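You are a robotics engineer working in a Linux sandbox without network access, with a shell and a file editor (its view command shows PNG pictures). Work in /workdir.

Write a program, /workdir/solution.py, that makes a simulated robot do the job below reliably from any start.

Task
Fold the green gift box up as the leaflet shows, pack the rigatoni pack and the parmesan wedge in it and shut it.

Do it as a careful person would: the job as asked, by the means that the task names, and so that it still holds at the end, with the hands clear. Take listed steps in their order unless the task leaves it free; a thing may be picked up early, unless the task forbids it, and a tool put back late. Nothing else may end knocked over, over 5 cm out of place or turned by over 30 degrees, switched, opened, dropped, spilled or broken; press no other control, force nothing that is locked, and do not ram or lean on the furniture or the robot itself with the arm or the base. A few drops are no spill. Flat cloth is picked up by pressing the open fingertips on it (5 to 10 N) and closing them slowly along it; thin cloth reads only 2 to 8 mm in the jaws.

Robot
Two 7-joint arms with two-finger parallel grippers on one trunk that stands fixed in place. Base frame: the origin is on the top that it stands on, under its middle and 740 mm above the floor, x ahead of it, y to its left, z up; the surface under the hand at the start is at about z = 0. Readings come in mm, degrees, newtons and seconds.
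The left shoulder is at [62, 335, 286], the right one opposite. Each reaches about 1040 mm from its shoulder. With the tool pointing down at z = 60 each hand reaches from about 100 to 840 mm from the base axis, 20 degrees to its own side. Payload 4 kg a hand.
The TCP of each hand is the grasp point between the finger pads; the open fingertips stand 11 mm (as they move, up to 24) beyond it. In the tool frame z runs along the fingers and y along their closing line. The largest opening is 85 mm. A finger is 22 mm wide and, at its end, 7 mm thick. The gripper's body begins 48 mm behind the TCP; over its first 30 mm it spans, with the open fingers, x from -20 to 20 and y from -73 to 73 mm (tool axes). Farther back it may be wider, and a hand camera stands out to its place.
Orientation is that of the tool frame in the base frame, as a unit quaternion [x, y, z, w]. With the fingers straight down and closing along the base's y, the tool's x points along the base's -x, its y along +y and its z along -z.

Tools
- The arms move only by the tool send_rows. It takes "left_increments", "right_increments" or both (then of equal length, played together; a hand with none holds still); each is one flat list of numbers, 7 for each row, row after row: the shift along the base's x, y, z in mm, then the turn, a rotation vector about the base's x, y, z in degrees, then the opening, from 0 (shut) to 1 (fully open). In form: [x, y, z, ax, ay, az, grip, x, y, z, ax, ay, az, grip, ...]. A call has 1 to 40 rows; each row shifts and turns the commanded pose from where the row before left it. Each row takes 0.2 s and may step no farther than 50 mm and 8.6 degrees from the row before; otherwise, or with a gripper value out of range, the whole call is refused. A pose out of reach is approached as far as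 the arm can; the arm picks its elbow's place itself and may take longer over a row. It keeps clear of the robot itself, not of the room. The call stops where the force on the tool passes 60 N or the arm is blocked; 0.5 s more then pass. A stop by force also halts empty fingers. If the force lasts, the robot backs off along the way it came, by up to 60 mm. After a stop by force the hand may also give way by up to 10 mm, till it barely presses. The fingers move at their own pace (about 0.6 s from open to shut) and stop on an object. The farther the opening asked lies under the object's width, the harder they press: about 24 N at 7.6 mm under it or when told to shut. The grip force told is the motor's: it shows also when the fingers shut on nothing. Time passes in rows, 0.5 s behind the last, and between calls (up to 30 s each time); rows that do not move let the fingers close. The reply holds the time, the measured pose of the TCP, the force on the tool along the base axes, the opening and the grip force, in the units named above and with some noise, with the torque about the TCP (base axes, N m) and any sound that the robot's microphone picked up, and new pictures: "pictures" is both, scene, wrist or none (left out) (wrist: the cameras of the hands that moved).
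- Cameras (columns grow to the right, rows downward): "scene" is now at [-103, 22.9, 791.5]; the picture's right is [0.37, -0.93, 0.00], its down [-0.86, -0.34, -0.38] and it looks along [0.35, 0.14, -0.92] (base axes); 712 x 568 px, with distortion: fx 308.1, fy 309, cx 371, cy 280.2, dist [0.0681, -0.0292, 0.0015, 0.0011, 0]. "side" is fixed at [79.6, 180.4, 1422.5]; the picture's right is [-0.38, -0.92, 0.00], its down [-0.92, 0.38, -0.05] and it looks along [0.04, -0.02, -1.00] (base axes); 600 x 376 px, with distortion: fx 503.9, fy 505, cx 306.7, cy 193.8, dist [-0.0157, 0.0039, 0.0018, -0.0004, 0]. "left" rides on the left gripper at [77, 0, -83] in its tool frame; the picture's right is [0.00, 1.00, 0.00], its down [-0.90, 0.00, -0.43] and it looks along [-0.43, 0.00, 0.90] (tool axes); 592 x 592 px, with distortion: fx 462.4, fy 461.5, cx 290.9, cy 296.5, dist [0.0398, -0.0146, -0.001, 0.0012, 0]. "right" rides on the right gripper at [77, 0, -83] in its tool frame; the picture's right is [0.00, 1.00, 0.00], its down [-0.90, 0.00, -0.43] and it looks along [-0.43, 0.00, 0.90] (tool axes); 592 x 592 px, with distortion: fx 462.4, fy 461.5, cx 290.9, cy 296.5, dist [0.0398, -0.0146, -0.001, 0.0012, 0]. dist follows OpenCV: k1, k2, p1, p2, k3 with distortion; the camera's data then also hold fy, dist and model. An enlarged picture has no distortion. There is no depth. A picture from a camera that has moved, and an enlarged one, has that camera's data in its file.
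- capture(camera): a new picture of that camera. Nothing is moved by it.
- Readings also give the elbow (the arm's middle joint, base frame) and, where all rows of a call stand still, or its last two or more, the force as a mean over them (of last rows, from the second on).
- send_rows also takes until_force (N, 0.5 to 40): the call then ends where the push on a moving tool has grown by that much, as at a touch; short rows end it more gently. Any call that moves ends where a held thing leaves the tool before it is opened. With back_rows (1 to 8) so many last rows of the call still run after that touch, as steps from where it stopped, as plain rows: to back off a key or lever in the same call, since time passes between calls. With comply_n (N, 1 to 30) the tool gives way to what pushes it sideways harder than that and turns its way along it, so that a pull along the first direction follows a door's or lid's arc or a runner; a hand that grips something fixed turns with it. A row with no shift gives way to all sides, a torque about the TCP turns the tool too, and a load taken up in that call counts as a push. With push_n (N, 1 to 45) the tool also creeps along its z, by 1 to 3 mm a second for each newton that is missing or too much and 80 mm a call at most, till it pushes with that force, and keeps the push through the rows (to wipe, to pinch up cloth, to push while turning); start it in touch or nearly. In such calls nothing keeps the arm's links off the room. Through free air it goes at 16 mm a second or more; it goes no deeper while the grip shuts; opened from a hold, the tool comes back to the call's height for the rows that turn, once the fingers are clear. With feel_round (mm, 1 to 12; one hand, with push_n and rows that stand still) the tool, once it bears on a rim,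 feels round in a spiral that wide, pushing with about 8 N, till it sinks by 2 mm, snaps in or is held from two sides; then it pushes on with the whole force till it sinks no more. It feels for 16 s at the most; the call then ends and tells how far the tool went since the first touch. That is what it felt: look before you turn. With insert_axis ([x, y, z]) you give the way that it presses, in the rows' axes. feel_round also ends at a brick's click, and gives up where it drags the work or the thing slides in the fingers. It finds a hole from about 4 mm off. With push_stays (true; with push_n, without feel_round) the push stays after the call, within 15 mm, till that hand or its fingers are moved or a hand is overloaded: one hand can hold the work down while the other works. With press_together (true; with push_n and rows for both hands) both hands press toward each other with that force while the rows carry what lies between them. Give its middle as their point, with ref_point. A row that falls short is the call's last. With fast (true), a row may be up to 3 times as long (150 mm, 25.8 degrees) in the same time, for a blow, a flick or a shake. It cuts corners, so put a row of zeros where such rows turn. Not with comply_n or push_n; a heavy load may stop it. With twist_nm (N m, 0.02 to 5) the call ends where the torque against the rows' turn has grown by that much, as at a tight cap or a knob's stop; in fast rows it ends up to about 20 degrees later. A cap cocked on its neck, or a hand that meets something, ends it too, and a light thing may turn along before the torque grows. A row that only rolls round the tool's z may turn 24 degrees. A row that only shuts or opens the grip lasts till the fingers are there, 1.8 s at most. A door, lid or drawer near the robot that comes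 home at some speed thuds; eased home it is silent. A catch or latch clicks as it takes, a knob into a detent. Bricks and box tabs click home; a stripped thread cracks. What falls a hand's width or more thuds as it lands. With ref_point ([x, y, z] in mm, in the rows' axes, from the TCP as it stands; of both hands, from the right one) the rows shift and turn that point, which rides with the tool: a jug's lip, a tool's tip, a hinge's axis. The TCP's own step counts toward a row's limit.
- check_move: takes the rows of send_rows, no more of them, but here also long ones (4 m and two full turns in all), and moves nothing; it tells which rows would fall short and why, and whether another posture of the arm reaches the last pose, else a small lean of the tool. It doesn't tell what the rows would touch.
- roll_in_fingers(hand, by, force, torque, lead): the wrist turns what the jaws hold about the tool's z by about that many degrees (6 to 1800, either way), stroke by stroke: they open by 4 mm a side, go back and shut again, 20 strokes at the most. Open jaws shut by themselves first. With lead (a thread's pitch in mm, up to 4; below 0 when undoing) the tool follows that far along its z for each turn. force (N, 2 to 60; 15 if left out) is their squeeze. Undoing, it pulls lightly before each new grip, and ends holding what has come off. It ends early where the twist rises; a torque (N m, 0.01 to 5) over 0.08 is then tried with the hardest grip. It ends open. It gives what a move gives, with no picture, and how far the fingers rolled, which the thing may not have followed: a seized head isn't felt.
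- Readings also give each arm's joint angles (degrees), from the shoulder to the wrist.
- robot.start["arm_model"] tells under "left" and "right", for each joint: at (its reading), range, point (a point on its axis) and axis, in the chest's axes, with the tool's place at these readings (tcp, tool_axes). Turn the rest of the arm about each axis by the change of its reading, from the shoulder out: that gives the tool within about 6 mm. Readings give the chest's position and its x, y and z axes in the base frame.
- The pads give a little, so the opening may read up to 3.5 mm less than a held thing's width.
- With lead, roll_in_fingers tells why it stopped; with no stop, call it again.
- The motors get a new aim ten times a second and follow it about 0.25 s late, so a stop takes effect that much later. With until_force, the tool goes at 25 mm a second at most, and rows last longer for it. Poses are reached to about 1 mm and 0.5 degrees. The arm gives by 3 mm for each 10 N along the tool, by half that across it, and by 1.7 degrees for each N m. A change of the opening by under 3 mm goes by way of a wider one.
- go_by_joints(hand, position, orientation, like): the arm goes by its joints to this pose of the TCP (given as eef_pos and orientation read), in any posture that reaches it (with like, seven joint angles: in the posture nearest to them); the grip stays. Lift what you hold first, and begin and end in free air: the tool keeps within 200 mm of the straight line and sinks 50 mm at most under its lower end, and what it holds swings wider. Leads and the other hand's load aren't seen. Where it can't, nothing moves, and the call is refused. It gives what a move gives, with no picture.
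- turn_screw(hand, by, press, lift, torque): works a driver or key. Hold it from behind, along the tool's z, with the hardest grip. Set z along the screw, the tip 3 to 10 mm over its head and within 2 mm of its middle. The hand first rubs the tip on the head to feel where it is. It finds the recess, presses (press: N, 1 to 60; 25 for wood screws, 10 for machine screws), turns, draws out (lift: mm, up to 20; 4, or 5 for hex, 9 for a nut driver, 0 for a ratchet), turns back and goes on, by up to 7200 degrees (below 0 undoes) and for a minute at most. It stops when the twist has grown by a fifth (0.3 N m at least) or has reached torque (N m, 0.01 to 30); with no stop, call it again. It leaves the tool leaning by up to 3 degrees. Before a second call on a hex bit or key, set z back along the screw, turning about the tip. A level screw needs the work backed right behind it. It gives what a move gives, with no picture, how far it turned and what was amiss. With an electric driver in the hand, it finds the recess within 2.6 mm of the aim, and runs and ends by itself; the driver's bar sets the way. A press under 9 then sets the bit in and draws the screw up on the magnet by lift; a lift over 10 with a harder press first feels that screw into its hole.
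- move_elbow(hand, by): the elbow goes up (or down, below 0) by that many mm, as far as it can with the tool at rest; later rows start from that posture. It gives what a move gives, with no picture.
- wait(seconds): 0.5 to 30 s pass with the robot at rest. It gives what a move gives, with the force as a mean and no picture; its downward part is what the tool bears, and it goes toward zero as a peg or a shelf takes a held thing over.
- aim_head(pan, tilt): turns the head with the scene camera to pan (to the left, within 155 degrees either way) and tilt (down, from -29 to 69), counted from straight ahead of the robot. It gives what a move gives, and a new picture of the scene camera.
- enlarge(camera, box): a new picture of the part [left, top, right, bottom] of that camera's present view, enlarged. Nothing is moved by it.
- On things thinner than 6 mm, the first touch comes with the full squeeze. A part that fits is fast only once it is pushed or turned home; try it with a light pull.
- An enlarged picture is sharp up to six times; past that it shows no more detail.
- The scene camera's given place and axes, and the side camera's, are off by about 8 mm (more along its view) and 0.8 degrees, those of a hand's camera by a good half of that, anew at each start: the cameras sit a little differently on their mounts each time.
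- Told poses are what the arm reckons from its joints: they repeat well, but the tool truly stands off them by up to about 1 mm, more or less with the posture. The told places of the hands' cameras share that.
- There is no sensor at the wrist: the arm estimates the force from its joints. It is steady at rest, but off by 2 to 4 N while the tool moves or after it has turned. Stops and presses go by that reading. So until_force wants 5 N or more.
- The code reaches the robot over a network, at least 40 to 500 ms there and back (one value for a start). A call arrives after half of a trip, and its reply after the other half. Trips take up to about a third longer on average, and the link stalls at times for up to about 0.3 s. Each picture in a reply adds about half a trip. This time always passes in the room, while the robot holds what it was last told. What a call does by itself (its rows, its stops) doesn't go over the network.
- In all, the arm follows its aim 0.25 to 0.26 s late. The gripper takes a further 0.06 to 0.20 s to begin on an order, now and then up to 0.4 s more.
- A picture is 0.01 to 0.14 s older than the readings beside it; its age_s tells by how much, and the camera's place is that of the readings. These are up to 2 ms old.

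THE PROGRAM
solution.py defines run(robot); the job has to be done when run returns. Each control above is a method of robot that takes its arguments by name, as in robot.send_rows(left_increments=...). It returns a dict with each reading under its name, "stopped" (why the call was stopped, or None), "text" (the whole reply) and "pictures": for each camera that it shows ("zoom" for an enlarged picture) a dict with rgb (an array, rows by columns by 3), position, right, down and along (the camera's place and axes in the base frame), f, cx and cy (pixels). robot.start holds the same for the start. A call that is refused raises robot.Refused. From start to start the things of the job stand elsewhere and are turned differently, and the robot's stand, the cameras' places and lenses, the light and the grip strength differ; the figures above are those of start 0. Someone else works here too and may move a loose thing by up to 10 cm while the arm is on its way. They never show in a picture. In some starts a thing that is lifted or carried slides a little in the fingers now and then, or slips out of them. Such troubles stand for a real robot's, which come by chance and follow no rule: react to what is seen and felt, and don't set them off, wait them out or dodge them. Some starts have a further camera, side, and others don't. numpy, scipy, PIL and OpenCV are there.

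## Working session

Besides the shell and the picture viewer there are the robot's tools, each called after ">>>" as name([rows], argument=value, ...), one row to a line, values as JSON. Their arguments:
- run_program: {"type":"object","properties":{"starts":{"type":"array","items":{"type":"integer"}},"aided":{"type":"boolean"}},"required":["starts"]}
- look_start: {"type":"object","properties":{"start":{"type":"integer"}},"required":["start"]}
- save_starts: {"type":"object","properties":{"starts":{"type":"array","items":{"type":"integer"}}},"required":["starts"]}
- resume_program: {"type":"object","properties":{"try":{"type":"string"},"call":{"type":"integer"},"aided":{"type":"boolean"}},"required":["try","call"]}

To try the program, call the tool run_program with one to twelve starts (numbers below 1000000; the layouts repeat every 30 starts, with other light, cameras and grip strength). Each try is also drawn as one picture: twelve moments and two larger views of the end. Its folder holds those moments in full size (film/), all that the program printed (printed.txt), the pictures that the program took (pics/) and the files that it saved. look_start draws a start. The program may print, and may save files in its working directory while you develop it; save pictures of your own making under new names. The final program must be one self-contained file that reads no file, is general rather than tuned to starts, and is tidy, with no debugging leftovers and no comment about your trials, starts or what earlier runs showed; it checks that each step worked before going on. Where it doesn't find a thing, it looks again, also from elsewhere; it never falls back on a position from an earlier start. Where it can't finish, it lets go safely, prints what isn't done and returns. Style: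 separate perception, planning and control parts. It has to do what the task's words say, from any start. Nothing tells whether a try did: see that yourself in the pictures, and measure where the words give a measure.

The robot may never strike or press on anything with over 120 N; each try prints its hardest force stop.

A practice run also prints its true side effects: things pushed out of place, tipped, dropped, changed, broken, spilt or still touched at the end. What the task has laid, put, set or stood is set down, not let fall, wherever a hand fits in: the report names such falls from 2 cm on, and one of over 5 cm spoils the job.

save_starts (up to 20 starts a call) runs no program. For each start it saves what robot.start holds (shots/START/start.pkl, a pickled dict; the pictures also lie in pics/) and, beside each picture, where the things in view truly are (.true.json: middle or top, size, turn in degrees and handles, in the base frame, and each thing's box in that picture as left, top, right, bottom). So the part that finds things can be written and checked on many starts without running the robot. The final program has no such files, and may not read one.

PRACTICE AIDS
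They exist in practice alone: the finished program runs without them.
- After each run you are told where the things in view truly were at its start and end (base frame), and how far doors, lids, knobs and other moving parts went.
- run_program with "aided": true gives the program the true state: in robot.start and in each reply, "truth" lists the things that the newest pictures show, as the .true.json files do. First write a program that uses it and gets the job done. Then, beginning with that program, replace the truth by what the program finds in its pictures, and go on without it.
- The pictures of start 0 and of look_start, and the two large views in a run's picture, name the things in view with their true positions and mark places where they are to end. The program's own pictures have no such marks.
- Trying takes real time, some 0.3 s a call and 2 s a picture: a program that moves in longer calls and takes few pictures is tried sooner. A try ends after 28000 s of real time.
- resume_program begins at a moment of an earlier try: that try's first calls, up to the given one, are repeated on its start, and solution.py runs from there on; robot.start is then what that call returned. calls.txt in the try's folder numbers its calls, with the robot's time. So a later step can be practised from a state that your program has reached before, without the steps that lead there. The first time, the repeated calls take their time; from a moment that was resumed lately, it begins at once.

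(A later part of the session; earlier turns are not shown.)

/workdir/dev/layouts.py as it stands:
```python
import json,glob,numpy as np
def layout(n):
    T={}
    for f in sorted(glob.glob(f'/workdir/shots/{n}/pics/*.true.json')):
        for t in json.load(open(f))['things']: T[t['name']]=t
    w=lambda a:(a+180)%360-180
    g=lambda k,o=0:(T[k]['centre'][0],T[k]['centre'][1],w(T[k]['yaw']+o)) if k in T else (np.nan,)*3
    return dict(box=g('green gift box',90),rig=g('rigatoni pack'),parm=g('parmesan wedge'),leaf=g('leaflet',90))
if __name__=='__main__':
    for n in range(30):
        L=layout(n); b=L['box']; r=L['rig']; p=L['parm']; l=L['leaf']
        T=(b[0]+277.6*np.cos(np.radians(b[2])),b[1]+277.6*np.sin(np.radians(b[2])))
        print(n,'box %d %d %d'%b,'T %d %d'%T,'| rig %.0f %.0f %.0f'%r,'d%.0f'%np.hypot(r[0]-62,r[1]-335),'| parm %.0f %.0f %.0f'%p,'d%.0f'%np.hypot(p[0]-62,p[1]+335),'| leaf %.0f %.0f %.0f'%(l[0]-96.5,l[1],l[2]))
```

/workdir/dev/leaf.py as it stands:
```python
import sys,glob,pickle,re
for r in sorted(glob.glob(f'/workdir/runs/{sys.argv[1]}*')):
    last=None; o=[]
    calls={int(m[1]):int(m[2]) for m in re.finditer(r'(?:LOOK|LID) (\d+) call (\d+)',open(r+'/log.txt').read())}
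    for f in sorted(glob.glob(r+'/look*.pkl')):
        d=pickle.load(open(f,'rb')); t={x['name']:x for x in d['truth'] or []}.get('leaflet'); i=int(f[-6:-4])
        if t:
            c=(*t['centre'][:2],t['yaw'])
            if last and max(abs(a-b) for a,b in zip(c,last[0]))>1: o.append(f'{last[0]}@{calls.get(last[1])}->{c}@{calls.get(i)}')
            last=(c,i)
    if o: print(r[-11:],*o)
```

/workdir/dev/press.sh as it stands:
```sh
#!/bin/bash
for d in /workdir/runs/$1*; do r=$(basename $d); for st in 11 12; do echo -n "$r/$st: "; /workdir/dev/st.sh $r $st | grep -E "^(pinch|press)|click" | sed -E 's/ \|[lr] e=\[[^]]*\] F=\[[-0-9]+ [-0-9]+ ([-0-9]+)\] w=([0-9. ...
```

```bash
cd /workdir; cat src/steps.py
```

```text
# ---------------------------------------------------------------------------------------------
# The steps of the job
# ---------------------------------------------------------------------------------------------
def stand_by(hands, facings):
    """Brings the hands {side: facing as for the left hand, or None to keep it} to their stations."""
    hands.move({side: np.append(station(side, 0.0)[:5], hands.aim[side][5:]) for side in facings})
    for side, facing in facings.items():
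        if facing is not None and (abs(hands.aim[side][5] - side * facing) > 1.0 or hands.astray(side)):
            hands.go_by_joints(side, station(side, facing))


def stand_aside(hands, sides=(LEFT, RIGHT)):
    """Takes the hands out of the middle, with their cameras on the sides of the table."""
    for side in sides:
        if abs(hands.aim[side][5]) > 45.0 or hands.astray(side):
            stand_by(hands, {side: 0.0})
    hands.move({side: station(side, 0.0, aside=True) for side in sides})


def let_go(hands):
    """Opens what the fingers pinch and draws both hands up out of the work."""
    for side in HAND:
        hands.draw_elbow_in(side)
        pose = hands.measured(side)
        if pose[2] < 200.0:
            pose = opened(pose, min(FULL_GAP, pose[6] + 14.0))
            back = withdrawn(pose, 70.0)
            hands.move({side: [pose, pose, back, at_height(back, max(215.0, pose[2] + 70.0))]}, step=20)
    for side in HAND:
        if hands.astray(side):
            with suppress(hands.robot.Refused):
                hands.go_by_joints(side, station(side, -60.0))
    stand_by(hands, {LEFT: None, RIGHT: None})


def come_over(hands, side, pose):
    """Brings a hand to a pose above the table; for a large turn it goes by its station."""
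    if abs(pose[5] - hands.aim[side][5]) > 50.0:
        stand_by(hands, {side: side * (pose[5] - azimuth(side, pose) + azimuth(side, station(side, 0.0)))})
    hands.move({side: [at_height(pose, max(pose[2], min(hands.aim[side][2], 170.0))), pose]})


def grip_food(hands, side, food, pose):
    hands.move({side: with_gap(pose, FULL_GAP)}, until_force=12.0)
    hands.move({side: [with_gap(pose, 0.0)] * 4})
    show(hands, f'grip {food.name}', [side], q=True)  # dev
    if not food.widths[0] < hands.width(side) < food.widths[1]:
        raise Trouble(f"the {food.name} is not between the fingers")


def set_down(hands, side, pose, gap):
    hands.move({side: [shifted(pose, z=12.0), pose]}, step=8, carrying=True)
    hands.move({side: [opened(pose, gap)] * 3})
    hands.move({side: withdrawn(opened(pose, gap), 110.0)}, step=25)


def carry_food(hands, side, food, path):
    """Grips the food at the first pose of the path and carries it close over the table to the last."""
    grip_food(hands, side, food, path[0])
    hands.move({side: shifted(path[0], z=16.0)}, step=8, carrying=True)
    hands.move({side: [shifted(pose, z=16.0) for pose in path[1:]]}, step=25, turn=6, carrying=True)
    show(hands, 'carried', [side], q=True)  # dev


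def lower_into_box(hands, side, food, box):
    """Lifts the food that is held beside the box over its wall and sets it down inside."""
    beside = shifted(hands.aim[side], z=-16.0)
    inside = np.concatenate([box.placed([1.0, 0.0]), [beside[2] + food.packed_height - food.grip_height], beside[3:]])
    try:
        hands.move({side: [shifted(beside, z=80.0), at_height(inside, beside[2] + 80.0)]}, step=25, carrying=True)
        hands.move({side: shifted(inside, z=12.0)}, until_force=8.0, carrying=True)
    except Trouble:
        if hands.width(side) > food.widths[0]:
            hands.move({side: [at_height(hands.aim[side], beside[2] + 80.0), shifted(beside, z=80.0)]}, step=25)
            set_down(hands, side, beside, FULL_GAP)
        raise
    show(hands, 'in', [side], q=True)  # dev
    set_down(hands, side, inside, food.packed_gap)
    hands.move({side: at_height(hands.aim[side], 200.0)})
    hands.go_by_joints(side, station(side, 0.0))


def drag_blank(hands, box, shift, u):
    """Slides the blank under the shut fingers."""
    side, start, end = drag_poses(box, shift, u)
    hands.move({side: [withdrawn(start, 120.0), withdrawn(start, 14.0)]})
    hands.move({side: start}, step=5)
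    hands.move({side: end}, step=3)
    show(hands, f'dragged {shift}', [side], q=True)  # dev
    hands.move({side: withdrawn(end, 120.0)})


def press_down(hands, side, pose, via, depth):
    """Sets shut fingers on the card at `pose` and leaves them pressing."""
    hands.move({side: [*via, at_height(pose, 16.0)]})
    hands.move({side: at_height(pose, -depth)}, step=4)


def hold_down(hands, side, pose, depth):
    press_down(hands, side, pose, via=[at_height(pose, 100.0)], depth=depth)
    show(hands, 'hold', [side], q=True)  # dev


def pushed_out(hands, side, box, flap):
    """How far the edge of a flap holds the fingers off their aim."""
    outward = flap_pose(box, flap, side, 1.0, 0.0) - flap_pose(box, flap, side, 0.0, 0.0)
    return float(hands.give(side) @ outward[:3])


def feel_edge(hands, side, box, flap, length):
    """Finds the table and the edge of a flat flap by touch: (height of the table, length of the flap)."""
    hands.move({side: [flap_pose(box, flap, side, length + 8, up) for up in (5.0, -1.5)]}, step=7)
    table = hands.measured(side)[2] - 0.2
    for out in length - np.array([4.0, 7.0, 10.0]):
        hands.move({side: [at_height(hands.aim[side], table), flap_pose(box, flap, side, out, table)]}, step=4)
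        if pushed_out(hands, side, box, flap) > 2.2:  # dry
            return table, out + pushed_out(hands, side, box, flap)
    raise Trouble(f"the edge of the {flap} was not felt")


def lift_edge(hands, side, box, flap, length, angle, squeezes):
    """Lifts a flat flap by friction on its edge, so far that it stays off the table when let go."""
    for squeeze in squeezes:
        table, felt = feel_edge(hands, side, box, flap, length)
        arc = [flap_pose(box, flap, side, out, up + table)
               for out, up in lifting_arc(felt, np.arange(0.0, angle + 1, 4.0), squeeze)]
        hands.move({side: arc[:9]}, step=8)
        held = pushed_out(hands, side, box, flap) > 1.3
        show(hands, f'{flap} table {table:.1f} felt {felt:.1f} held {held}', [side])  # dev
        if held:
            hands.move({side: arc[9:]}, step=8)
        hands.move({side: flap_pose(box, flap, side, felt + 6, hands.aim[side][2])}, step=12)
        if held:  # dry
            return felt
    raise Trouble(f"the {flap} slipped off the fingers")


def raise_flap(hands, side, box, flap, length):
    """Lifts the front wall or the tuck flap off the table, then gets behind it and stands it up."""
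    felt = length - 1.0
    if box.folds[flap] < 9.0:
        felt = lift_edge(hands, side, box, flap, length, 40.0, (6.5, 8.0, 5.5, 9.0, 7.0))
    hands.move({side: flap_pose(box, flap, side, felt + 6, 2.0)}, step=12)
    show(hands, 'let go', [side])  # dev
    angles = range(12, 93, 8)
    arc = [flap_pose(box, flap, side, out, up - np.interp(a, [50, 90], [9, 16]), np.interp(a, [55, 90], [0, 1]))
           for a, (out, up) in zip(angles, lifting_arc(felt, angles, 2.5))]
    hands.move({side: arc}, step=9)
    show(hands, 'again', [side])  # dev


def hold_lid_down(hands, box, side):
    stand_by(hands, {-side: -150.0, side: 90.0})
    hold_down(hands, side, box.pose(160.0, side * 32.0, 0.0, lean_v=side * 21.0, facing=side * 90.0), 8.0)


def stand_up_tuck(hands, box, side):
    """While the other hand holds the lid down: raises the tuck flap so far that it stays up."""
    above = flap_pose(box, "tuck", side, TUCK + 8, 120.0)
    hands.move({side: [box.pose(TUCK_HINGE + 40, side * 130.0, 200.0, facing=side * -150.0, gap=FULL_GAP), above,
                       at_height(above, 10.0)]})
    raise_flap(hands, side, box, "tuck", TUCK)
    hands.move({side: [flap_pose(box, "tuck", side, *on_flap(40.0, a), aside=1.0) for a in (100, 112)]}, step=8)
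    hands.move({side: [flap_pose(box, "tuck", side, *point, aside=1.0) for point in ((10, 45), (25, 75))]}, step=15)
    show(hands, 'tuck up', [side])  # dev


def take_by_tuck(hands, box, side):
    """Pinches the raised tuck flap, as a handle for the whole blank, and takes the other hand off the lid."""
    def pinch(**details):
        return lid_pose(box, side, box.folds["back"], box.folds["lid"], **details)

    other = -side
    hands.move({side: [pinch(depth=-75.0, gap=70.0, du=20.0), pinch(depth=-28.0, gap=70.0, du=15.0)]})
    hands.move({side: [pinch(depth=-28.0, gap=20.0), pinch(gap=16.0), *[pinch()] * 3]}, step=8)
    show(hands, 'pinched')  # dev
    if not 1.0 < hands.width(side) < 7.0:
        raise Trouble("the tuck flap is not between the fingers")
    hands.move({other: [withdrawn(hands.aim[other], 30.0), hand_pose(215.0, other * 105.0, 50.0, facing=other * 60.0)]})


def guide_lid(hands, box, side, *points):
    """With the lid pinched: leads it through the points (fold of the back wall, fold of the lid, lean of the hand)."""
    hands.move({side: [lid_pose(box, side, *point, depth=11.0) for point in points]}, step=10)
    show(hands, str(points[-1]), [side])  # dev


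def bend_lid_back(hands, box, side):
    """With the lid pinched: tips it backward on its crease, so that it pushes the back wall past upright like a strut.
    If the lid buckles the other way instead, it prises the fingers open."""
    for crease in (100, 110, 118):
        guide_lid(hands, box, side, (80, 8, 4), (crease, 6, 90 - crease))
        hands.wait(3)
        guide_lid(hands, box, side, (80, 4, 10), (58, 0, 38))
        guide_lid(hands, box, side, (61, -12, 45), (72, -26, 46))
        guide_lid(hands, box, side, (86, -46, 46))
        guide_lid(hands, box, side, (104, -46, 28), (120, -44, 10), (136, -43, -4))
        if hands.width(side) < 6.5:
            return
        guide_lid(hands, box, side, (105, -20, 0))
    raise Trouble("the lid does not bend back")


def pinch_lid(hands, box, side):
    """With the tuck flap pinched: raises the lid, unless it stands by itself, and slides the fingers down onto it."""
    if box.folds["lid"] > 20.0:
        angles, depth, du = (box.folds["back"], box.folds["lid"], 90.0 - lid_angle(box)), 18.0, 0.0
    else:
        angles, depth, du = (72, 13), 14.0, -26.0
        rise = [point for point in ((5, 8), (20, 16), (45, 14)) if point[0] > box.folds["back"]]
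        hands.move({side: [lid_pose(box, side, *point) for point in (*rise, angles, (*angles, 28), angles)]}, step=20)
    show(hands, 'up', [side])  # dev
    hands.move({side: lid_pose(box, side, *angles, gap=56.0, du=du)}, step=6)
    show(hands, 'open', [side])  # dev
    hands.move({side: lid_pose(box, side, *angles, depth=depth, gap=56.0, du=du)}, step=6)
    show(hands, 'down', [side])  # dev
    hands.move({side: [lid_pose(box, side, *angles, depth=depth, gap=14.0, du=du / 5),
                       *[lid_pose(box, side, *angles, depth=depth)] * 3]}, step=6)
    show(hands, 'deep', [side])  # dev
    if not 1.0 < hands.width(side) < 8.0:
        raise Trouble("the lid is not between the fingers")


def fold_back(hands, box, side):
    """With the tuck flap pinched: creases the back wall well past upright and brings it back."""
    other = -side
    hold = box.pose(35.0, other * 185.0, 0.0, lean_u=6.0, facing=other * 60.0)
    press_down(hands, other, hold, via=[at_height(hold, 45.0)], depth=5.0)
    pinch_lid(hands, box, side)
    bend_lid_back(hands, box, side)
    guide_lid(hands, box, side, (150, -48, -10), (158, -52, -13))
    hands.wait(15)
    show(hands, 'held', [side])  # dev
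    guide_lid(hands, box, side, (140, -44, -6), (120, -32, 2), (104, -22, 8), (90, -12, 12))
    hands.move({other: [at_height(hands.aim[other], 40.0), station(other, 90.0)]})


def carry_by_lid(hands, goal, side):
    """With the lid pinched: slides the box to `goal` and lets go."""
    there = lid_pose(goal, side, 90, -12, 12, depth=11.0)
    hands.move({side: [shifted(hands.aim[side], z=4.0), shifted(there, z=4.0), there]}, step=12)
    show(hands, 'carried', [side])  # dev
    hands.move({side: [with_gap(there, 60.0)] * 2 + [withdrawn(with_gap(there, 60.0), 80.0)]})


def hold_floor_from_behind(hands, box, side):
    """The other hand goes ahead to the front wall's edge; this one then reaches past it and presses on the floor."""
    other = -side
    stand_by(hands, {other: -120.0, side: -150.0})
    above = flap_pose(box, "front", other, WALL + 8, 200.0)
    over_floor = box.pose(-40.0, other * 30.0, 265.0, facing=other * -120.0, gap=FULL_GAP)
    hands.move({other: [over_floor, above, at_height(above, 10.0)]})
    hold = box.pose(22.0, side * 30.0, 0.0, lean_u=-3.0, lean_v=side * 25.0, facing=other * 168.0)
    beside = box.pose(20.0, side * 200.0, 170.0, facing=other * 150.0)
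    press_down(hands, side, hold, via=[beside, withdrawn(hold, 110.0)], depth=11.0)
    show(hands, 'hold', [side], q=True)  # dev


def fold_front(hands, box, side):
    """While the other hand holds the floor down: raises the front wall and creases it well past upright.
    The last pushes are short, so that the crease has time to give."""
    raise_flap(hands, side, box, "front", WALL - 1)
    for leg in ((100, 115, 130), (140,), (148,), (156,)):
        hands.move({side: [flap_pose(box, "front", side, *on_flap(48.0, a), aside=1.0) for a in leg]}, step=7)
        show(hands, str(leg[-1]), [side])  # dev
    hands.wait(15)
    show(hands, 'held', [side])  # dev
    hands.move({side: [*(flap_pose(box, "front", side, *on_flap(48.0, a), aside=1.0) for a in (135, 115, 95, 75)),
                       flap_pose(box, "front", side, 16.0, 90.0, aside=1.0)]}, step=12)


def shift_by_front(hands, box, goal, side):
    """Pinches the front wall and slides the box to `goal`."""
    def pinch(at, z, gap):
        u = box.spot("front", -HALF_DEPTH - 52.0, 0.0)[0]
        return at.pose(u, side * 42.0, z, lean_v=side * 10.0, facing=side * -90.0, gap=gap)

    stand_by(hands, {side: -90.0, -side: None})
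    hands.move({side: [pinch(box, 110.0, 36.0), pinch(box, 46.0, 36.0)],
                -side: shifted(hands.aim[-side], y=-side * 50.0)})
    hands.move({side: [pinch(box, 46.0, 0.0)] * 3})
    if not 1.0 < hands.width(side) < 7.0:
        raise Trouble("the front wall is not between the fingers")
    hands.move({side: [pinch(box, 47.0, 0.0), pinch(goal, 47.0, 0.0), pinch(goal, 46.0, 0.0)]}, step=12)
    hands.move({side: [*[pinch(goal, 46.0, 26.0)] * 2, pinch(goal, 100.0, 26.0)]})


def bend_back_ear(hands, box, side):
    """Reaches under the lid's wing from the side and bends a back ear so far that it stays clear of the wing."""
    start = ear_pose(box, 1, side, -45.0, FROM_THE_SIDE)
    entry = shifted(start, -30.0, side * 70.0, 60.0)
    hands.move({side: with_gap(hands.aim[side], 0.0)})
    hands.go_by_joints(side, entry, like=WRIST_TURNED)
    show(hands, 'entry', [side], q=True)  # dev
    hands.move({side: [shifted(start, y=side * 45.0), start]}, step=25)
    show(hands, 'start', [side], q=True)  # dev
    sweep = [ear_pose(box, 1, side, a, FROM_THE_SIDE) for a in range(-13, 116, 16)]
    hands.move({side: sweep}, step=12, until_force=20.0)
    show(hands, 'bent', [side], q=True)  # dev
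    hands.wait(4)
    hands.move({side: [*(ear_pose(box, 1, side, a, FROM_THE_SIDE) for a in (80, 45)), entry]}, step=20)
    show(hands, 'out', [side], q=True)  # dev
    hands.go_by_joints(side, station(side, 90.0))


def fold_ear(hands, box, side, wall):
    """Creases an ear almost flat against its wall, so that it stays across the box."""
    first = EAR_POSTURES[wall][0][0]
    start = ear_pose(box, wall, side, first)
    hands.move({side: [withdrawn(start, 85.0), withdrawn(start, 45.0)]})
    sweep = [ear_pose(box, wall, side, a) for a in (*range(first, 140, 16), 152)]
    hands.move({side: sweep}, step=12, until_force=20.0)
    show(hands, 'ear 152', [side], q=wall > 0)  # dev
    hands.wait(8)
    hands.move({side: [ear_pose(box, wall, side, a) for a in (125, 100, 80, 62)]}, step=15)
    hands.move({side: withdrawn(hands.aim[side], 85.0)})
    show(hands, 'ear free', [side])  # dev


def stand_wall_upright(hands, box, side, wall):
    """Pinches a wall's folded ear and draws the wall a little past upright."""
    name = "back" if wall > 0 else "front"
    ear = f"{HAND[side]} {name} ear"

    def pinch(angle, gap):
        u, v, z = box.folded({name: angle, ear: 90.0}).spot(ear, wall * (HALF_DEPTH + 32.0), side * (EAR_HINGE + 34.0))
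        return box.pose(u, v, z, lean_u=wall * (82.0 - angle), facing=side * -180.0, gap=gap)

    start = pinch(79.0, 40.0)
    hands.move({side: [at_height(start, 100.0), start, *[with_gap(start, 0.0)] * 4]})
    hands.move({side: [pinch(a, 0.0) for a in np.linspace(79.0, 97.0, 5)]}, step=8)
    show(hands, 'pulled', [side])  # dev
    hands.move({side: [*[pinch(97.0, 40.0)] * 3, at_height(pinch(97.0, 40.0), 100.0)]})


def roll_side(hands, box, side):
    """Raises a side wall and rolls its inner wall over the ears. The fingers stay astride of the roll."""
    length = INNER + STRIP / 2
    if max(box.folds[f"{HAND[side]} {panel}"] for panel in ("outer", "inner")) < 12.0:
        above = flap_pose(box, "inner", side, length + 8, 90.0)
        hands.move({side: [above, at_height(above, 10.0)]})
        lift_edge(hands, side, box, "inner", length, 75.0, (5.5, 6.5, 4.5, 7.5, 5.0))
        show(hands, 'I free', [side], q=True)  # dev
    hands.move({side: [straddle_pose(box, side, 240.0, z, 0.0, 0.0, False) for z in (70.0, 12.0)]})
    sweep = (228, 12, 0, 0), (200, 34, 0, 0), (166, 65, 8, 20), (136, 82, 18, 40), (92, 87, 30, 50), (56, 77, 32, 46)
    hands.move({side: [straddle_pose(box, side, *point, False) for point in sweep]}, step=12)
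    show(hands, 'over', [side], q=True)  # dev
    hands.move({side: [straddle_pose(box, side, HALF_WIDTH + CARD / 2, *point, True)
                       for point in ((45, 25, 49), (35, 15, 43), (27, 6, 30))]}, step=6)
    hands.move({side: [roll_pose(box, side, 0.0, 24.0, 8.0, gap) for gap in (14.0, 10.0, 10.0)]}, step=10)
    for _ in range(3):
        show(hands, 'pinch', [side])  # dev
        if hands.width(side) < 14.5:
            break
        new_grip = (24, 27), (24, 27), (22, 27), (23, 18), (25, 14), (28, 10), (28, 10)
        hands.move({side: [roll_pose(box, side, 0.0, z, 8.0, gap) for z, gap in new_grip]}, step=4)
    hands.move({side: roll_pose(box, side, 20.0, 22.0, -35.0, 10.0)}, step=10)
    show(hands, 'astride', [side], q=True)  # dev


def draw_back_upright(hands, box, side):
    """Hooks a finger behind the tuck flap and draws it forward, as a leaning back wall holds its ears too high."""
    over = tuck_end_hook(box, side, 15.0, 35.0)
    hands.move({side: [at_height(hands.aim[side], over[2]), over, tuck_end_hook(box, side, 15.0, -14.0)]})
    hands.move({side: tuck_end_hook(box.folded({"back": 90.0}), side, -14.0, -20.0)}, step=10)
    show(hands, 'hooked', [side], q=True)  # dev


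def press_tabs(hands, box, side):
    """Presses the roll down with the palm till both tabs click home, and lets go of it."""
    presses = (7, 9), (3, 9), (-1, 9), (-1, 4), (-4, 4)
    presses_anew = (20, 9), (20, 3), (3, 9), (-4, 9), (-4, 3), (20, 13), (3, 10), (-6, 7)
    for z, gap in presses + presses_anew:
        hands.move({side: roll_pose(box, side, 20.0, z, -35.0, gap)}, step=4)
        show(hands, f'press {z} {gap}', [side])  # dev
        if hands.clicks >= 2:
            break
    leaving = (20, 24, -35, 9), (20, 26, -35, 30), (20, 26, -35, 30), (0, 130, -30, 30)
    hands.move({side: [roll_pose(box, side, *point) for point in leaving]}, step=15)
    show(hands, 'left roll', [side], q=True)  # dev


def pinch_tuck(hands, box, side, facing):
    """Takes the tuck flap of the standing box and holds the lid upright with it."""
    lid, upright = box.folds["lid"], 90.0 - box.folds["back"]
    lean = np.clip(102.0 - lid_angle(box) - box.folds["tuck"], -40.0, 12.0)
    start = shifted(tuck_pinch(box, side, facing, lid, lean - 6.0, gap=64.0), x=7.0)
    hands.move({side: [withdrawn(start, 70.0), start]})
    hands.move({side: [tuck_pinch(box, side, facing, lid + 4.0, lean, gap=gap) for gap in (20, 0, 0, 0)]}, step=10)
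    if not 1.0 < hands.width(side) < 7.0:
        raise Trouble("the tuck flap is not between the fingers")
    hands.move({side: [tuck_pinch(box, side, facing, *point, above=4.0)
                       for point in np.linspace((lid + 4.0, lean), (upright, min(lean, 0.0)), 4)]}, step=6)
    show(hands, 'upright', [side], q=True)  # dev


def fold_wing(hands, box, side):
    """While the other hand holds the lid upright: creases a wing almost flat against the lid."""
    start = wing_pose(box, side, -22.0)
    hands.move({side: [withdrawn(start, 70.0), start]})
    hands.move({side: [wing_pose(box, side, angle) for angle in (*range(0, 141, 20), 162)]}, step=12)
    show(hands, '162')  # dev
    hands.wait(10)
    release = [wing_pose(box, side, angle) for angle in (135, 110, 90, 70)]
    hands.move({side: [*release, withdrawn(release[-1], 70.0)]}, step=15)
    show(hands, 'wing free')  # dev


def let_go_of_tuck(hands, side):
    pose = with_gap(hands.aim[side], 64.0)
    hands.move({side: [pose, pose, withdrawn(pose, 75.0)]}, step=20)


def hold_wall_top(hands, box, side):
    top = wall_top_pose(box, side)
    hands.move({side: [withdrawn(top, 120.0), withdrawn(top, 10.0)]})
    hands.move({side: shifted(top, z=-16.0)}, step=6)
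    show(hands, 'wall top', [side], q=True)  # dev


def crease_tuck(hands, box, side):
    """With the tuck flap pinched: tips the lid back and the hand forward, which bends the flap."""
    def poses(*points):
        return [tuck_pinch(box, side, -90.0, 87.0 - box.folds["back"] + lid, lean) for lid, lean in points]

    hands.move({side: poses((-10, -12), (-22, -25), (-34, -40), (-46, -55))}, step=14)
    show(hands, 'crease')  # dev
    hands.wait(4)
    hands.move({side: poses((-34, -45), (-22, -38), (-10, -38))}, step=14)
    let_go_of_tuck(hands, side)
    show(hands, 'creased', [side], q=True)  # dev


def push_lid_back(hands, box, side):
    """Opens a lid that hangs forward, so far and so long that its crease pulls it back again."""
    start = tuck_end_push(box, side, box.folds["lid"], ahead=15.0)
    hands.move({side: [at_height(start, hands.aim[side][2]), start]})
    lids = np.linspace(box.folds["lid"], 36.0 - box.folds["back"], 12)
    hands.move({side: [tuck_end_push(box, side, lid) for lid in lids]}, step=12, until_force=20.0)
    show(hands, 'pushed back', [side], q=True)  # dev
    hands.wait(15)
    clear = tuck_end_push(box, side, lids[-1], ahead=60.0)
    hands.move({side: [clear, shifted(clear, z=60.0)]}, step=15)


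def steer_tuck_in(hands, box, side):
    """Draws the lid down with one finger while the other bends the tuck flap in behind the front wall."""
    start = hook_pose(box, side, box.folds["lid"] - 8.0, 26.0)
    hands.move({side: [withdrawn(start, 85.0), start]})
    show(hands, 'hook start')  # dev
    box = box.folded({"back": 90.0})
    hands.move({side: [hook_pose(box, side, *point) for point in ((-5, 26), (10, 26), (25, 28), (40, 36))]}, step=14)
    show(hands, 'hook', q=True)  # dev
    hands.move({side: hook_pose(box, side, 41, 40, gap=58.0)}, step=8)
    show(hands, 'narrow', [side])  # dev
    bending = (43, 52, 18, 42), (45, 72, 22, 40), (47, 92, 30, 38)
    hands.move({side: [corner_pose(box, side, *point) for point in bending]}, step=6)
    show(hands, 'corner 92', [side])  # dev
    for tuck in (120.0, 130.0):
        for point in ((49, tuck - 6, 38, 36), (52, tuck, 42, 35), (61, tuck, 42, 34), (69, tuck - 8, 44, 32)):
            hands.move({side: corner_pose(box, side, *point)}, step=6)
            show(hands, f'corner {point}', [side])  # dev
        if hands.give(side)[2] < 5.5:
            break
    else:
        raise Trouble("the tuck flap does not go in")
    for point in ((70, -8, 44, 54), (70, 12, 44, 58), (70, 32, 44, 56), (72, 30, 44, 30)):
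        hands.move({side: [hook_pose(box, side, *point)] * 2}, step=6)
        show(hands, f'over {point}', [side])  # dev


def press_lid(hands, box, side):
    """Presses the lid home and holds it there till its crease has eased."""
    box = box.folded({"back": 90.0})
    for lid, lean, gap, z in ((82, 14, 30, 0), (88, 0, 26, 0), (90, 0, 26, -3), (90, 0, 26, -6)):
        hands.move({side: shifted(hook_pose(box, side, lid, lean, on_lid=44.0, gap=gap), z=z)}, step=6)
        show(hands, f'press {lid:.0f}', [side])  # dev
    hands.wait(15)
    hands.move({side: shifted(hands.aim[side], z=20.0)}, step=5)
    show(hands, 'off', [side])  # dev
    hands.move({side: shifted(hands.aim[side], z=80.0)})
```

```bash
cd /workdir; cat dev/truth.py | head -150; cat dev/lib.py; cat dev/brief.sh; cat dev/st.sh
```

```text
# ---- dev only
np.set_printoptions(precision=1, suppress=True, linewidth=200)
TN = {"front wall": "front", "back wall": "back", "lid": "lid", "tuck flap": "tuck"}
for _n in ("left", "right"):
    TN.update({f"{_n} front ear": f"{_n} front ear", f"{_n} back ear": f"{_n} back ear", f"{_n} lid wing": f"{_n} wing",
               f"{_n} outer wall": f"{_n} outer", f"{_n} wall top": f"{_n} strip", f"{_n} inner wall": f"{_n} inner"})
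SHORT = {"front": "F", "back": "B", "lid": "L", "tuck": "T"}
for _n in ("left", "right"):
    SHORT.update({f"{_n} front ear": _n[0] + "Ef", f"{_n} back ear": _n[0] + "Eb", f"{_n} wing": _n[0] + "W",
                  f"{_n} outer": _n[0] + "O", f"{_n} strip": _n[0] + "S", f"{_n} inner": _n[0] + "I"})
PIV = {"front": (-HALF_DEPTH, 0), "back": (HALF_DEPTH, 0), "lid": (LID_HINGE, 0), "tuck": (TUCK_HINGE, 0)}
for _s, _n in HAND.items():
    PIV.update({f"{_n} outer": (0, _s * HALF_WIDTH), f"{_n} strip": (0, _s * (HALF_WIDTH + WALL)), f"{_n} inner": (0, _s * INNER_HINGE)})
KNOWN = {}
SHOWN = {}


def log(*a):
    with open('log.txt', 'a') as f: print(*a, file=f)


def true_things(reply):
    return {t["name"]: t for t in reply.get("truth", [])}


def true_box(reply):
    T = true_things(reply)
    folds = {TN[k[15:]]: t["now"] for k, t in T.items() if k[15:] in TN}
    KNOWN.update(folds)
    b = T["green gift box"]
    box = Box(b["centre"][0], b["centre"][1], wrapped(b["yaw"] + 90), dict(KNOWN))
    P = [((0, 0), b["centre"][:2])]
    for k, t in T.items():
        n = TN.get(k[15:])
        if n in PIV and (CREASES[n][0] == 'floor' or (CREASES[n][0] in folds and CREASES[CREASES[n][0]][0] == 'floor')): P.append((box.spot(n, *PIV[n])[:2], t["pivot"][:2]))
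    a, w = np.array([p[0] for p in P], float), np.array([p[1] for p in P], float)
    if len(P) >= 3 and np.ptp(a, axis=0).max() > 100:
        a0, w0 = a - a.mean(0), w - w.mean(0)
        yaw = np.degrees(np.arctan2((a0[:, 0] * w0[:, 1] - a0[:, 1] * w0[:, 0]).sum(), (a0 * w0).sum()))
        c = w.mean(0) - np.array([[cosd(yaw), -sind(yaw)], [sind(yaw), cosd(yaw)]]) @ a.mean(0)
        box = box.moved_to(*c, yaw)
    box.tilt = b["tilt"]
    return box


def show(h, tag="", sides=(LEFT, RIGHT), q=False):
    o = f"{tag} t={h.reply['time']:.0f}"
    for s in sides:
        o += f" |{HAND[s][0]} e={(h.measured(s) - h.aim[s])[:3]} F={h.read(s, 'contact_force').round().astype(int)} w={h.read(s, 'grip_width')}"
        if q: o += f" q={h.read(s, 'joint angles').round().astype(int)} ey={h.read(s, 'elbow')[1]:.0f}"
    if "green gift box" in true_things(h.reply):
        b = true_box(h.reply)
        o += f" | {b.x:.1f},{b.y:.1f},{b.yaw:.1f},t{b.tilt} " + " ".join(f"{SHORT[k]}{v:.0f}" for k, v in b.folds.items() if abs(v - SHOWN.get(k, 0)) >= 1.5)
        SHOWN.update({k: v for k, v in b.folds.items() if abs(v - SHOWN.get(k, 0)) >= 1.5})
    log(o)



import pickle, traceback
LOOKS = []


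class Spy:
    """Passes calls on, counts them and keeps the last reply."""
    def __init__(s, robot): s.robot, s.start, s.Refused, s.n, s.last = robot, robot.start, robot.Refused, 0, robot.start; s.wide = {}
    def __getattr__(s, name):
        def call(**k):
            s.n += 1; s.last = getattr(s.robot, name)(**k)
            ex = [l[:150] for l in s.last["text"].split("\n") if l and not l.startswith(("time", "left_", "right_", "chest", "head pan", "left joints allow", "right joints allow", "stops so far", "hardest press"))] if name in ('send_rows', 'go_by_joints') else []
            if ex: log('   !', s.n, name, *ex)
            for h in ('left',):
                if h + '_elbow' in s.last:
                    e = s.last[h + '_elbow']; w = np.array(s.last[h + '_eef_pos']) - Rotation.from_quat(s.last[h + '_orientation']).as_matrix()[:, 2] * 310
                    y = max(abs(e[1]) + 25, abs(w[1]))
                    if y > 385 and abs(y - s.wide.get(h, 0)) > 8: log('   WIDE', s.n, h, 'elbow %.0f wrist %.0f' % (e[1], w[1]))
                    s.wide[h] = y
            return s.last
        return call


def save_look(kind, pictures, **k):
    for c, p in pictures: p['jpg'] = cv2.imencode('.png', p['rgb'])[1]
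    pickle.dump(dict(kind=kind, pictures=[(c, {a: b for a, b in p.items() if a != 'rgb'}) for c, p in pictures], **k), open(f'look{len(LOOKS):02d}.pkl', 'wb')); LOOKS.append(kind)


RealEyes, RealJob = Eyes, Job


class DevEyes(Eyes):
    cheat = False
    def close_up(s, *boxes):
        view = RealEyes.close_up(s, *boxes); s.shot = s.robot.last; return view
    def box(s, guesses, creases=()):
        try: b, view = RealEyes.box(s, guesses, creases)
        except Trouble: b = view = None
        r = s.shot; guess = guesses[0]
        if 'truth' in r and 'green gift box' in true_things(r):
            t = true_box(r)
            if b: log('  LOOK', len(LOOKS), 'call', s.robot.n, 'true %.1f %.1f %.1f' % (t.x, t.y, t.yaw), 'err %.1f %.1f %.1f share %.2f' % (b.x - t.x, b.y - t.y, b.yaw - t.yaw, fit_box([view], b, s.reaches[-1:])[1]), *(f'{SHORT[c]} {b.folds[c]:.0f}/{t.folds[c]:.0f}' for c in creases))
        else:
            t = b or guess
            if b: log('  LOOK', len(LOOKS), 'call', s.robot.n, 'seen %.1f %.1f %.1f' % (t.x, t.y, t.yaw), *(f'{SHORT[c]} {b.folds[c]:.0f}' for c in creases))
        save_look('box', [('scene', dict(r['pictures']['zoom']))], guess=(guess.x, guess.y, guess.yaw, guess.folds), true=(t.x, t.y, t.yaw, t.folds), errors=dict(s.errors), creases=creases, truth=r.get('truth'))
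        if b is None: raise Trouble('the box is not to be seen')
        return (Box(t.x, t.y, t.yaw, t.folds) if s.cheat else b), view
    def lid(s, box, camera):
        try: b = RealEyes.lid(s, box, camera)
        except Trouble: b = None
        r = s.robot.last; t = true_box(r) if 'truth' in r and 'green gift box' in true_things(r) else (b or box)
        log('  LID', len(LOOKS), 'call', s.robot.n, *(f'{SHORT[c]} {b.folds[c]:.0f}/{t.folds[c]:.0f}' for c in ('back', 'lid', 'tuck') if b))
        save_look('lid', [(camera, dict(r['pictures'][camera]))], guess=(box.x, box.y, box.yaw, box.folds), true=(t.x, t.y, t.yaw, t.folds), errors=dict(s.errors), creases=(), truth=r.get('truth'))
        if b is None: raise Trouble('the lid is not to be seen')
        return b
    def calibrate(s, box, views):
        b = RealEyes.calibrate(s, box, views)
        if 'truth' not in s.robot.last: return b
        t = true_box(s.robot.last); log('  CALIB err %.1f %.1f %.1f' % (b.x - t.x, b.y - t.y, b.yaw - t.yaw), *s.errors.values())
        return t if s.cheat else b
    def leaflet_foot(s, box):
        f = RealEyes.leaflet_foot(s, box); t = true_things(s.robot.last).get('leaflet')
        if t: log('  FOOT %.0f true %.0f y %.0f yaw %.0f' % (f, t['centre'][0] - 96.5, t['centre'][1], wrapped(t['yaw'] + 90)))
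        return f
    def food(s, food, cameras, near=None):
        f = RealEyes.food(s, food, cameras, near); t = true_things(s.robot.last).get(food.name)
        log('  FOOD', food.name, cameras, f and np.array([f.x, f.y, f.yaw]), t and f and (Frame(*t['centre'][:2], t['yaw']).local([f.x, f.y]), round(wrapped(2 * (f.yaw - t['yaw'])) / 2)))
        return f


def dev_run(robot, cheat=False, first=0, last=99, setup=None, attempts=2):
    global Eyes, ATTEMPTS
    robot = Spy(robot); DevEyes.cheat = cheat; Eyes = DevEyes; ATTEMPTS = attempts
    job = Job(robot)
    if setup: setup(job)
    for i, stage in enumerate(job.stages()):
        if not first <= i <= last: continue
        log('==', i, stage.name, 'call', robot.n)
        pickle.dump(dict(box=job.box and (job.box.x, job.box.y, job.box.yaw, job.box.folds), foot=job.foot, worker=job.worker, errors=dict(job.eyes.errors), call=robot.n), open(f'state{i:02d}.pkl', 'wb'))
        try: done = job.attempt(stage)
        except Exception as e: log(traceback.format_exc()); print(repr(e)[:200]); done = False
        if not done: print('FAILED', i, stage.name, 'call', robot.n); log('FAILED'); break
    else:
        if last > 20: job.hands.wait(30); job.look(); show(job.hands, 'later')
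        print('done', robot.n); log('DONE')
    job.leave()


def resumed(robot, run, stage):
    """A job with the knowledge that `run` had at the start of `stage`."""
import numpy as np, cv2, pickle, sys, glob, os
G={}; exec(compile(''.join(open(f'/workdir/src/{n}.py').read() for n in ('head','control','model','sight','plan') if os.path.exists(f'/workdir/src/{n}.py')),'all','exec'),G)
globals().update({k:v for k,v in G.items() if not k.startswith('__')})
np.set_printoptions(precision=2,suppress=True,linewidth=200)
def overlay(view,rgb,box,reach=3,sc=1):
    im=cv2.resize(np.ascontiguousarray(rgb[...,::-1]),None,fx=sc,fy=sc,interpolation=cv2.INTER_CUBIC); im=(255*(im/255.)**0.7).astype(np.uint8)
    for f in view.faces(box).values(): cv2.polylines(im,[np.round(((view.project(f)+.5)*sc-.5)*8).astype(np.int32)],True,(255,0,255),1,cv2.LINE_AA,3)
    o=Outline(view,box,reach); m=o.misses(box.frames())
    for p,e in zip(o.seen,m): cv2.circle(im,tuple(np.round(((p+.5)*sc-.5)*8).astype(int)),12,(0,255,255) if abs(e)<1.2 else (0,0,255),-1,cv2.LINE_AA,3)
    return im
def load_look(run,i):
    d=pickle.load(open(f'/workdir/runs/{run}/look{i:02d}.pkl','rb')); c,p=d['pictures'][0]; p['rgb']=cv2.imdecode(p['jpg'],1)
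    d['rgb']=p['rgb']; d['view']=View(c,p,d['errors']); d['T']=Box(*d['true']); d['G']=Box(*d['guess']); return d
def tiles(ims,cols,out='/tmp/m.png',w=440):
    ims=[cv2.resize(i,(w,int(w*.9)),interpolation=cv2.INTER_AREA) for i in ims]; ims+=[ims[0]*0]*(-len(ims)%cols)
    cv2.imwrite(out,np.vstack([np.hstack(ims[i:i+cols]) for i in range(0,len(ims),cols)]))
#!/bin/bash
cd /workdir; dev/sum.sh $1 | grep -v LID | cut -c1-130 | paste -sd' ' | sed 's/ # /\n# /g; s/WIDE //g; s/left elbow //g; s/wrist //g'; grep -H "^ *!" runs/$1*/log.txt | grep -v "left the tool;\|heard: click, click$\|click, click stopped" | sed 's/runs.//; s/.log.txt: *!//' | cut -c1-170 | head -20; python3 dev/leaf.py $1; dev/press.sh $1
#!/bin/bash
# usage: dev/st.sh 055_start8 6 [first last]  -> log of one stage, compact
awk -v s=$2 '/^== /{on=($2==s)} on' /workdir/runs/$1/log.txt | sed -E "s/ t=[0-9]+//; s/ \(the readings.*measured one//; s/; the commanded pose is now the measured one//; s/ +/ /g; s/\[ /[/g; s/ \]/]/g; s/,t0//" | sed -n "${3:-1},${4:-200}p" | cut -c1-${W:-190}
```

```bash
cd /workdir; W=220 dev/st.sh 062_start86 1 | head -60; python3 dev/layouts.py | head -40
```

```text
== 1 take the rigatoni pack out of the blank's way call 9
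 FOOD rigatoni pack ('left', 'scene', 'right') [374.8 148.8 17.] None
 FOOD rigatoni pack ['left'] [391.7 158.1 17.3] None
 FOOD rigatoni pack ['left'] [393.5 157.8 17.6] None
grip rigatoni pack |l e=[0.4 -0. 4.3] F=[1 -1 -1] w=53.9 q=[25 37 1 116 -8 30 145] ey=226
 ! 23 send_rows the left upper arm leant on something, up to 113 N stopped in row 12 (left hand): the arm was blocked (upper arm on something outside)
 WIDE 23 left elbow 376 wrist 367
TROUBLE stopped in row 12 (left hand): the arm was blocked (upper arm on something outside) |l e=[0. 0. 0.] F=[0 0 -1] w=53.9 q=[-12 28 -5 137 0 19 154] ey=376 |r e=[0. 0. 0.] F=[-2 -2 -2] w=85.2 q=[20 -5 20 122 2 62 -1]
 ! 25 send_rows the left upper arm leant on something, up to 47 N stopped in row 4 (left hand): the arm was blocked (upper arm on something outside)
TROUBLE stopped in row 4 (left hand): the arm was blocked (upper arm on something outside) |l e=[0. 0. 0.] F=[0 0 1] w=67.6 q=[-12 27 -5 137 0 20 154] ey=376 |r e=[0. 0. 0.] F=[-1 -2 -2] w=85.2 q=[20 -5 20 122 2 62 -1] e
 ! 27 send_rows the left upper arm leant on something, up to 4 N
 LOOK 1 call 32 seen 50.3 -175.7 4.4
 FOOD rigatoni pack ('left', 'scene', 'right') [315.1 350.7 33.8] None
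0 box 137 143 -29 T 379 8 | rig 251 497 -178 d249 | parm 159 -188 -145 d176 | leaf 404 77 3
1 box 120 131 -10 T 393 82 | rig 305 305 -30 d245 | parm 346 -131 -43 d350 | leaf 410 148 2
2 box 78 164 22 T 335 267 | rig 286 429 54 d243 | parm 264 -80 -147 d325 | leaf 404 176 0
3 box 109 151 -5 T 385 126 | rig 300 367 -123 d240 | parm 379 -241 117 d331 | leaf 406 109 3
4 box 136 -31 0 T 413 -31 | rig 317 268 -164 d264 | parm 370 -218 100 d329 | leaf 424 35 2
5 box 108 -162 14 T 377 -94 | rig 198 126 94 d249 | parm 285 -415 -40 d237 | leaf 406 -150 7
6 box 67 163 -32 T 302 15 | rig 323 267 166 d270 | parm 299 -153 -101 d299 | leaf 416 99 3
7 box 80 157 -1 T 357 152 | rig 180 429 73 d151 | parm 362 -162 -107 d346 | leaf 422 221 -1
8 box 38 162 -11 T 310 109 | rig 193 416 119 d154 | parm 143 -113 -157 d236 | leaf 370 205 2
9 box 107 -149 4 T 383 -129 | rig 154 175 -40 d185 | parm 382 -307 172 d321 | leaf 412 30 -3
10 box 47 159 5 T 323 183 | rig 186 439 18 d162 | parm 281 -80 -31 d336 | leaf 376 143 2
11 box 126 158 28 T 371 288 | rig 398 475 -42 d364 | parm 177 -127 35 d238 | leaf 408 92 -8
12 box 128 131 -18 T 392 45 | rig 298 370 -100 d239 | parm 367 -130 98 d367 | leaf 408 181 1
13 box 123 89 3 T 400 103 | rig 312 318 -93 d251 | parm 240 -366 -131 d181 | leaf 408 54 2
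14 box 102 167 -36 T 326 3 | rig 324 333 -68 d262 | parm 221 -122 177 d266 | leaf 410 81 7
15 box 145 161 -35 T 372 1 | rig 391 250 -79 d340 | parm 159 -95 110 d259 | leaf 414 -94 -2
16 box 136 -46 -7 T 411 -79 | rig 283 262 167 d233 | parm 338 -267 -98 d284 | leaf 434 18 1
17 box 103 -149 6 T 379 -119 | rig 184 210 -173 d175 | parm 286 -342 -35 d224 | leaf 410 0 5
18 box 110 -117 2 T 387 -107 | rig 177 226 -142 d158 | parm 292 -472 -169 d268 | leaf 422 -194 -2
19 box 141 154 -25 T 392 36 | rig 230 464 98 d212 | parm 148 -103 -172 d247 | leaf 434 205 1
20 box 35 166 27 T 282 292 | rig 206 456 115 d188 | parm 304 -52 -62 d372 | leaf 376 250 1
21 box 152 156 31 T 389 298 | rig 409 495 40 d382 | parm 381 -88 97 d403 | leaf 430 166 -1
22 box 135 137 -18 T 399 51 | rig 195 451 -147 d176 | parm 144 -143 147 d209 | leaf 436 152 0
23 box 62 170 16 T 328 246 | rig 354 444 5 d312 | parm 312 -145 -100 d314 | leaf 424 135 -1
24 box 48 167 32 T 283 314 | rig 318 478 77 d293 | parm 306 -4 88 d411 | leaf 372 176 5
25 box 118 -140 14 T 387 -72 | rig 265 148 104 d276 | parm 322 -323 74 d260 | leaf 418 -27 -2
26 box 65 -173 4 T 341 -153 | rig 395 155 17 d379 | parm 262 -402 26 d211 | leaf 408 -201 5
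27 box 152 -148 34 T 382 7 | rig 256 202 121 d235 | parm 401 -357 -98 d340 | leaf 420 34 3
28 box 91 -164 14 T 360 -96 | rig 400 57 -6 d438 | parm 254 -401 -39 d203 | leaf 434 -246 1
29 box 100 176 8 T 374 214 | rig 367 356 12 d306 | parm 275 -83 1 d330 | leaf 420 63 2
```

```bash
cd /workdir; for f in runs/05[78]_start*/log.txt runs/06*_start*/log.txt; do awk -v f=$f '/^== /{s=$2} /WIDE/{ if ($5>=358) printf "%s:%s(%s,%s) ", s,$2,$5,$7 } END{print f}' $f; done | grep ':' | sed 's/runs.//; s/.log.txt//'; cat dev/dry.py | head -60
```

```text
3:39(371,334) 3:52(361,158) 6:122(362,212) 057_start1
13:312(362,487) 057_start10
13:330(362,477) 057_start11
13:305(385,210) 057_start27
:1(363,563) 6:104(360,211) 13:302(378,388) 13:303(368,389) 057_start3
4:59(367,349) 13:321(390,213) 057_start4
13:305(364,211) 057_start5
13:325(398,210) 057_start6
:1(392,677) 4:81(415,612) 4:83(455,576) 4:85(489,555) 6:134(362,210) 13:326(371,213) 057_start7
:1(396,601) 057_start8
:1(371,577) 13:397(363,433) 058_start42
:1(503,336) 0:2(426,209) 4:59(364,349) 058_start43
3:54(362,163) 058_start45
3:47(361,159) 13:282(391,579) 13:284(448,556) 13:286(494,543) 058_start49
:1(392,612) 058_start53
:1(376,565) 058_start59
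:1(391,592) 13:294(363,506) 062_start60
:1(358,550) 13:305(363,432) 062_start72
:1(377,675) 4:78(447,626) 4:80(502,595) 4:82(532,578) 062_start80
:1(367,565) 13:320(375,432) 062_start81
13:292(369,539) 13:294(403,521) 062_start82
:1(398,623) 062_start84
1:23(376,367) 062_start86
1:23(373,362) 062_start88
"""Offline dry run: python3 dev/dry.py  (runs solution.py against a kinematic stand-in)"""
import sys, runpy, numpy as np
sys.path.insert(0, '/workdir/dev')
from kin import fk, ik, AM
from scipy.spatial.transform import Rotation as Rot
def reach(g): return np.sqrt(57.15**2-(g/2-5.3)**2)-33.2
def spheres(g):
    S=[]; r=reach(g); h=g/2
    for sy in (1,-1):
        for x in (-7.7,0,7.7):
            S+= [(x,sy*(h+3.3),r-3.3,3.3)]
        for x in (-4,4):
            for s in (14,23,32): S+=[(x,sy*(h+7.2),r-s,7.3)]
        a=np.array([h+20,r-47]); b=np.array([47+h*0.1,-62])
        for t in (0,.33,.66,1):
            p=a+(b-a)*t; S+=[(0,sy*p[0],p[1],14)]
        S+=[(0,sy*22,-68,20)]
    S+=[(0,0,-68,20),(0,0,-112,40),(0,0,-140,41),(0,0,-175,45),(0,0,-210,45),(0,0,-245,45),(0,0,-278,45)]
    S+=[(77,0,-92,16),(70,0,-112,16),(50,0,-125,14)]
    S+=[(52,y,-170,18) for y in (-28,0,28)]
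    return np.array(S,float)
def body(hand,q,p,R,g):
    S=spheres(g); W=np.c_[S[:,:3]@R.T+p,S[:,3]]
    _,_,P,Ax=fk(hand,q)
    arm=[(*(P[5]+Ax[5]*d),42) for d in (-25,25)]
    for a,b,r in ((P[3],P[5],44),(P[1],P[3],48)):
        arm+=[(*(a+(b-a)*t),r) for t in np.linspace(0,1,10)]
    return np.vstack([W,arm]),len(W)
def boxdist(P,lo,hi):
    d=np.maximum(lo-P,P-hi); return np.linalg.norm(np.maximum(d,0),axis=1)+np.minimum(d.max(1),0)
def post(S):
    r=np.hypot(S[:,0],S[:,1])
    foot=np.hypot(np.maximum(r-50,0),np.maximum(S[:,2]-95,0))
    return (np.minimum.reduce([r-25,foot,boxdist(S[:,:3],np.array([-30,-22,95]),np.array([52,22,135]))])-S[:,3]).min()
def leaflet(S,foot):
    d=S[:,[0,2]]-[foot,0]; w=np.array([np.sin(np.radians(27)),np.cos(np.radians(27))]); t=np.clip(d@w,0,297)
    return (np.linalg.norm(d-t[:,None]*w,axis=1)-S[:,3]).min()
def carddist(S,box,G,skip):
    import cv2
    out={}
    for n,M in box.frames().items():
        if any(k in n for k in skip): continue
        L=(S[:,:3]-M[:3,3])@M[:3,:3]; poly=G['OUTLINES'][n].astype(np.float32)
        d=np.array([max(0,-cv2.pointPolygonTest(poly,(float(a),float(b)),True)) for a,b in L[:,:2]])
        out[n]=(np.hypot(d,np.maximum(np.abs(L[:,2]-1.5)-1.5,0))-S[:,3]).min()
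    return out
class Dry:
    class Refused(Exception): pass
    def __init__(s,G,foot,quiet=False):
        s.G=G; s.foot=foot; s.p={}; s.R={}; s.g={}; s.q={}; s.t=0; s.n=0; s.log=[]; s.card=None
        for side,h in G['HAND'].items():
            pose=G["station"](side,90.); s.p[h]=G['tcp_of'](pose); s.R[h]=G['tool_axes'](pose); s.g[h]=85.
            s.q[h]=ik(h,[26.0, -1.0, 0.0, 124.0, 0.0, 57.0, -116.0],s.p[h],s.R[h],60)[0]
        s.start=s.reply(); s.reset()
    def reset(s): s.m=dict(hands=999,post=999,leaf=999,table=999); s.j={h:[0,0,0,0] for h in s.p}
    def report(s,tag):
        o=(' '.join(f'{k} {v:.0f}' for k,v in s.m.items() if v<25)+' '+' '.join(f'{h[0]}:J4 {j[0]:.0f} J6 {j[1]:.0f} J7 {j[2]:.0f}'+(f' MISS {j[3]:.0f}' if j[3]>1 else '') for h,j in s.j.items() if j[0]>138 or j[1]>105 or j[2]>150 or j[3]>1)); s.reset()
        if o.strip(): print(f'  [{tag}]',o)
    def reply(s):
        r=dict(time=s.t,stopped=None,text='',pictures={'scene':None})
```

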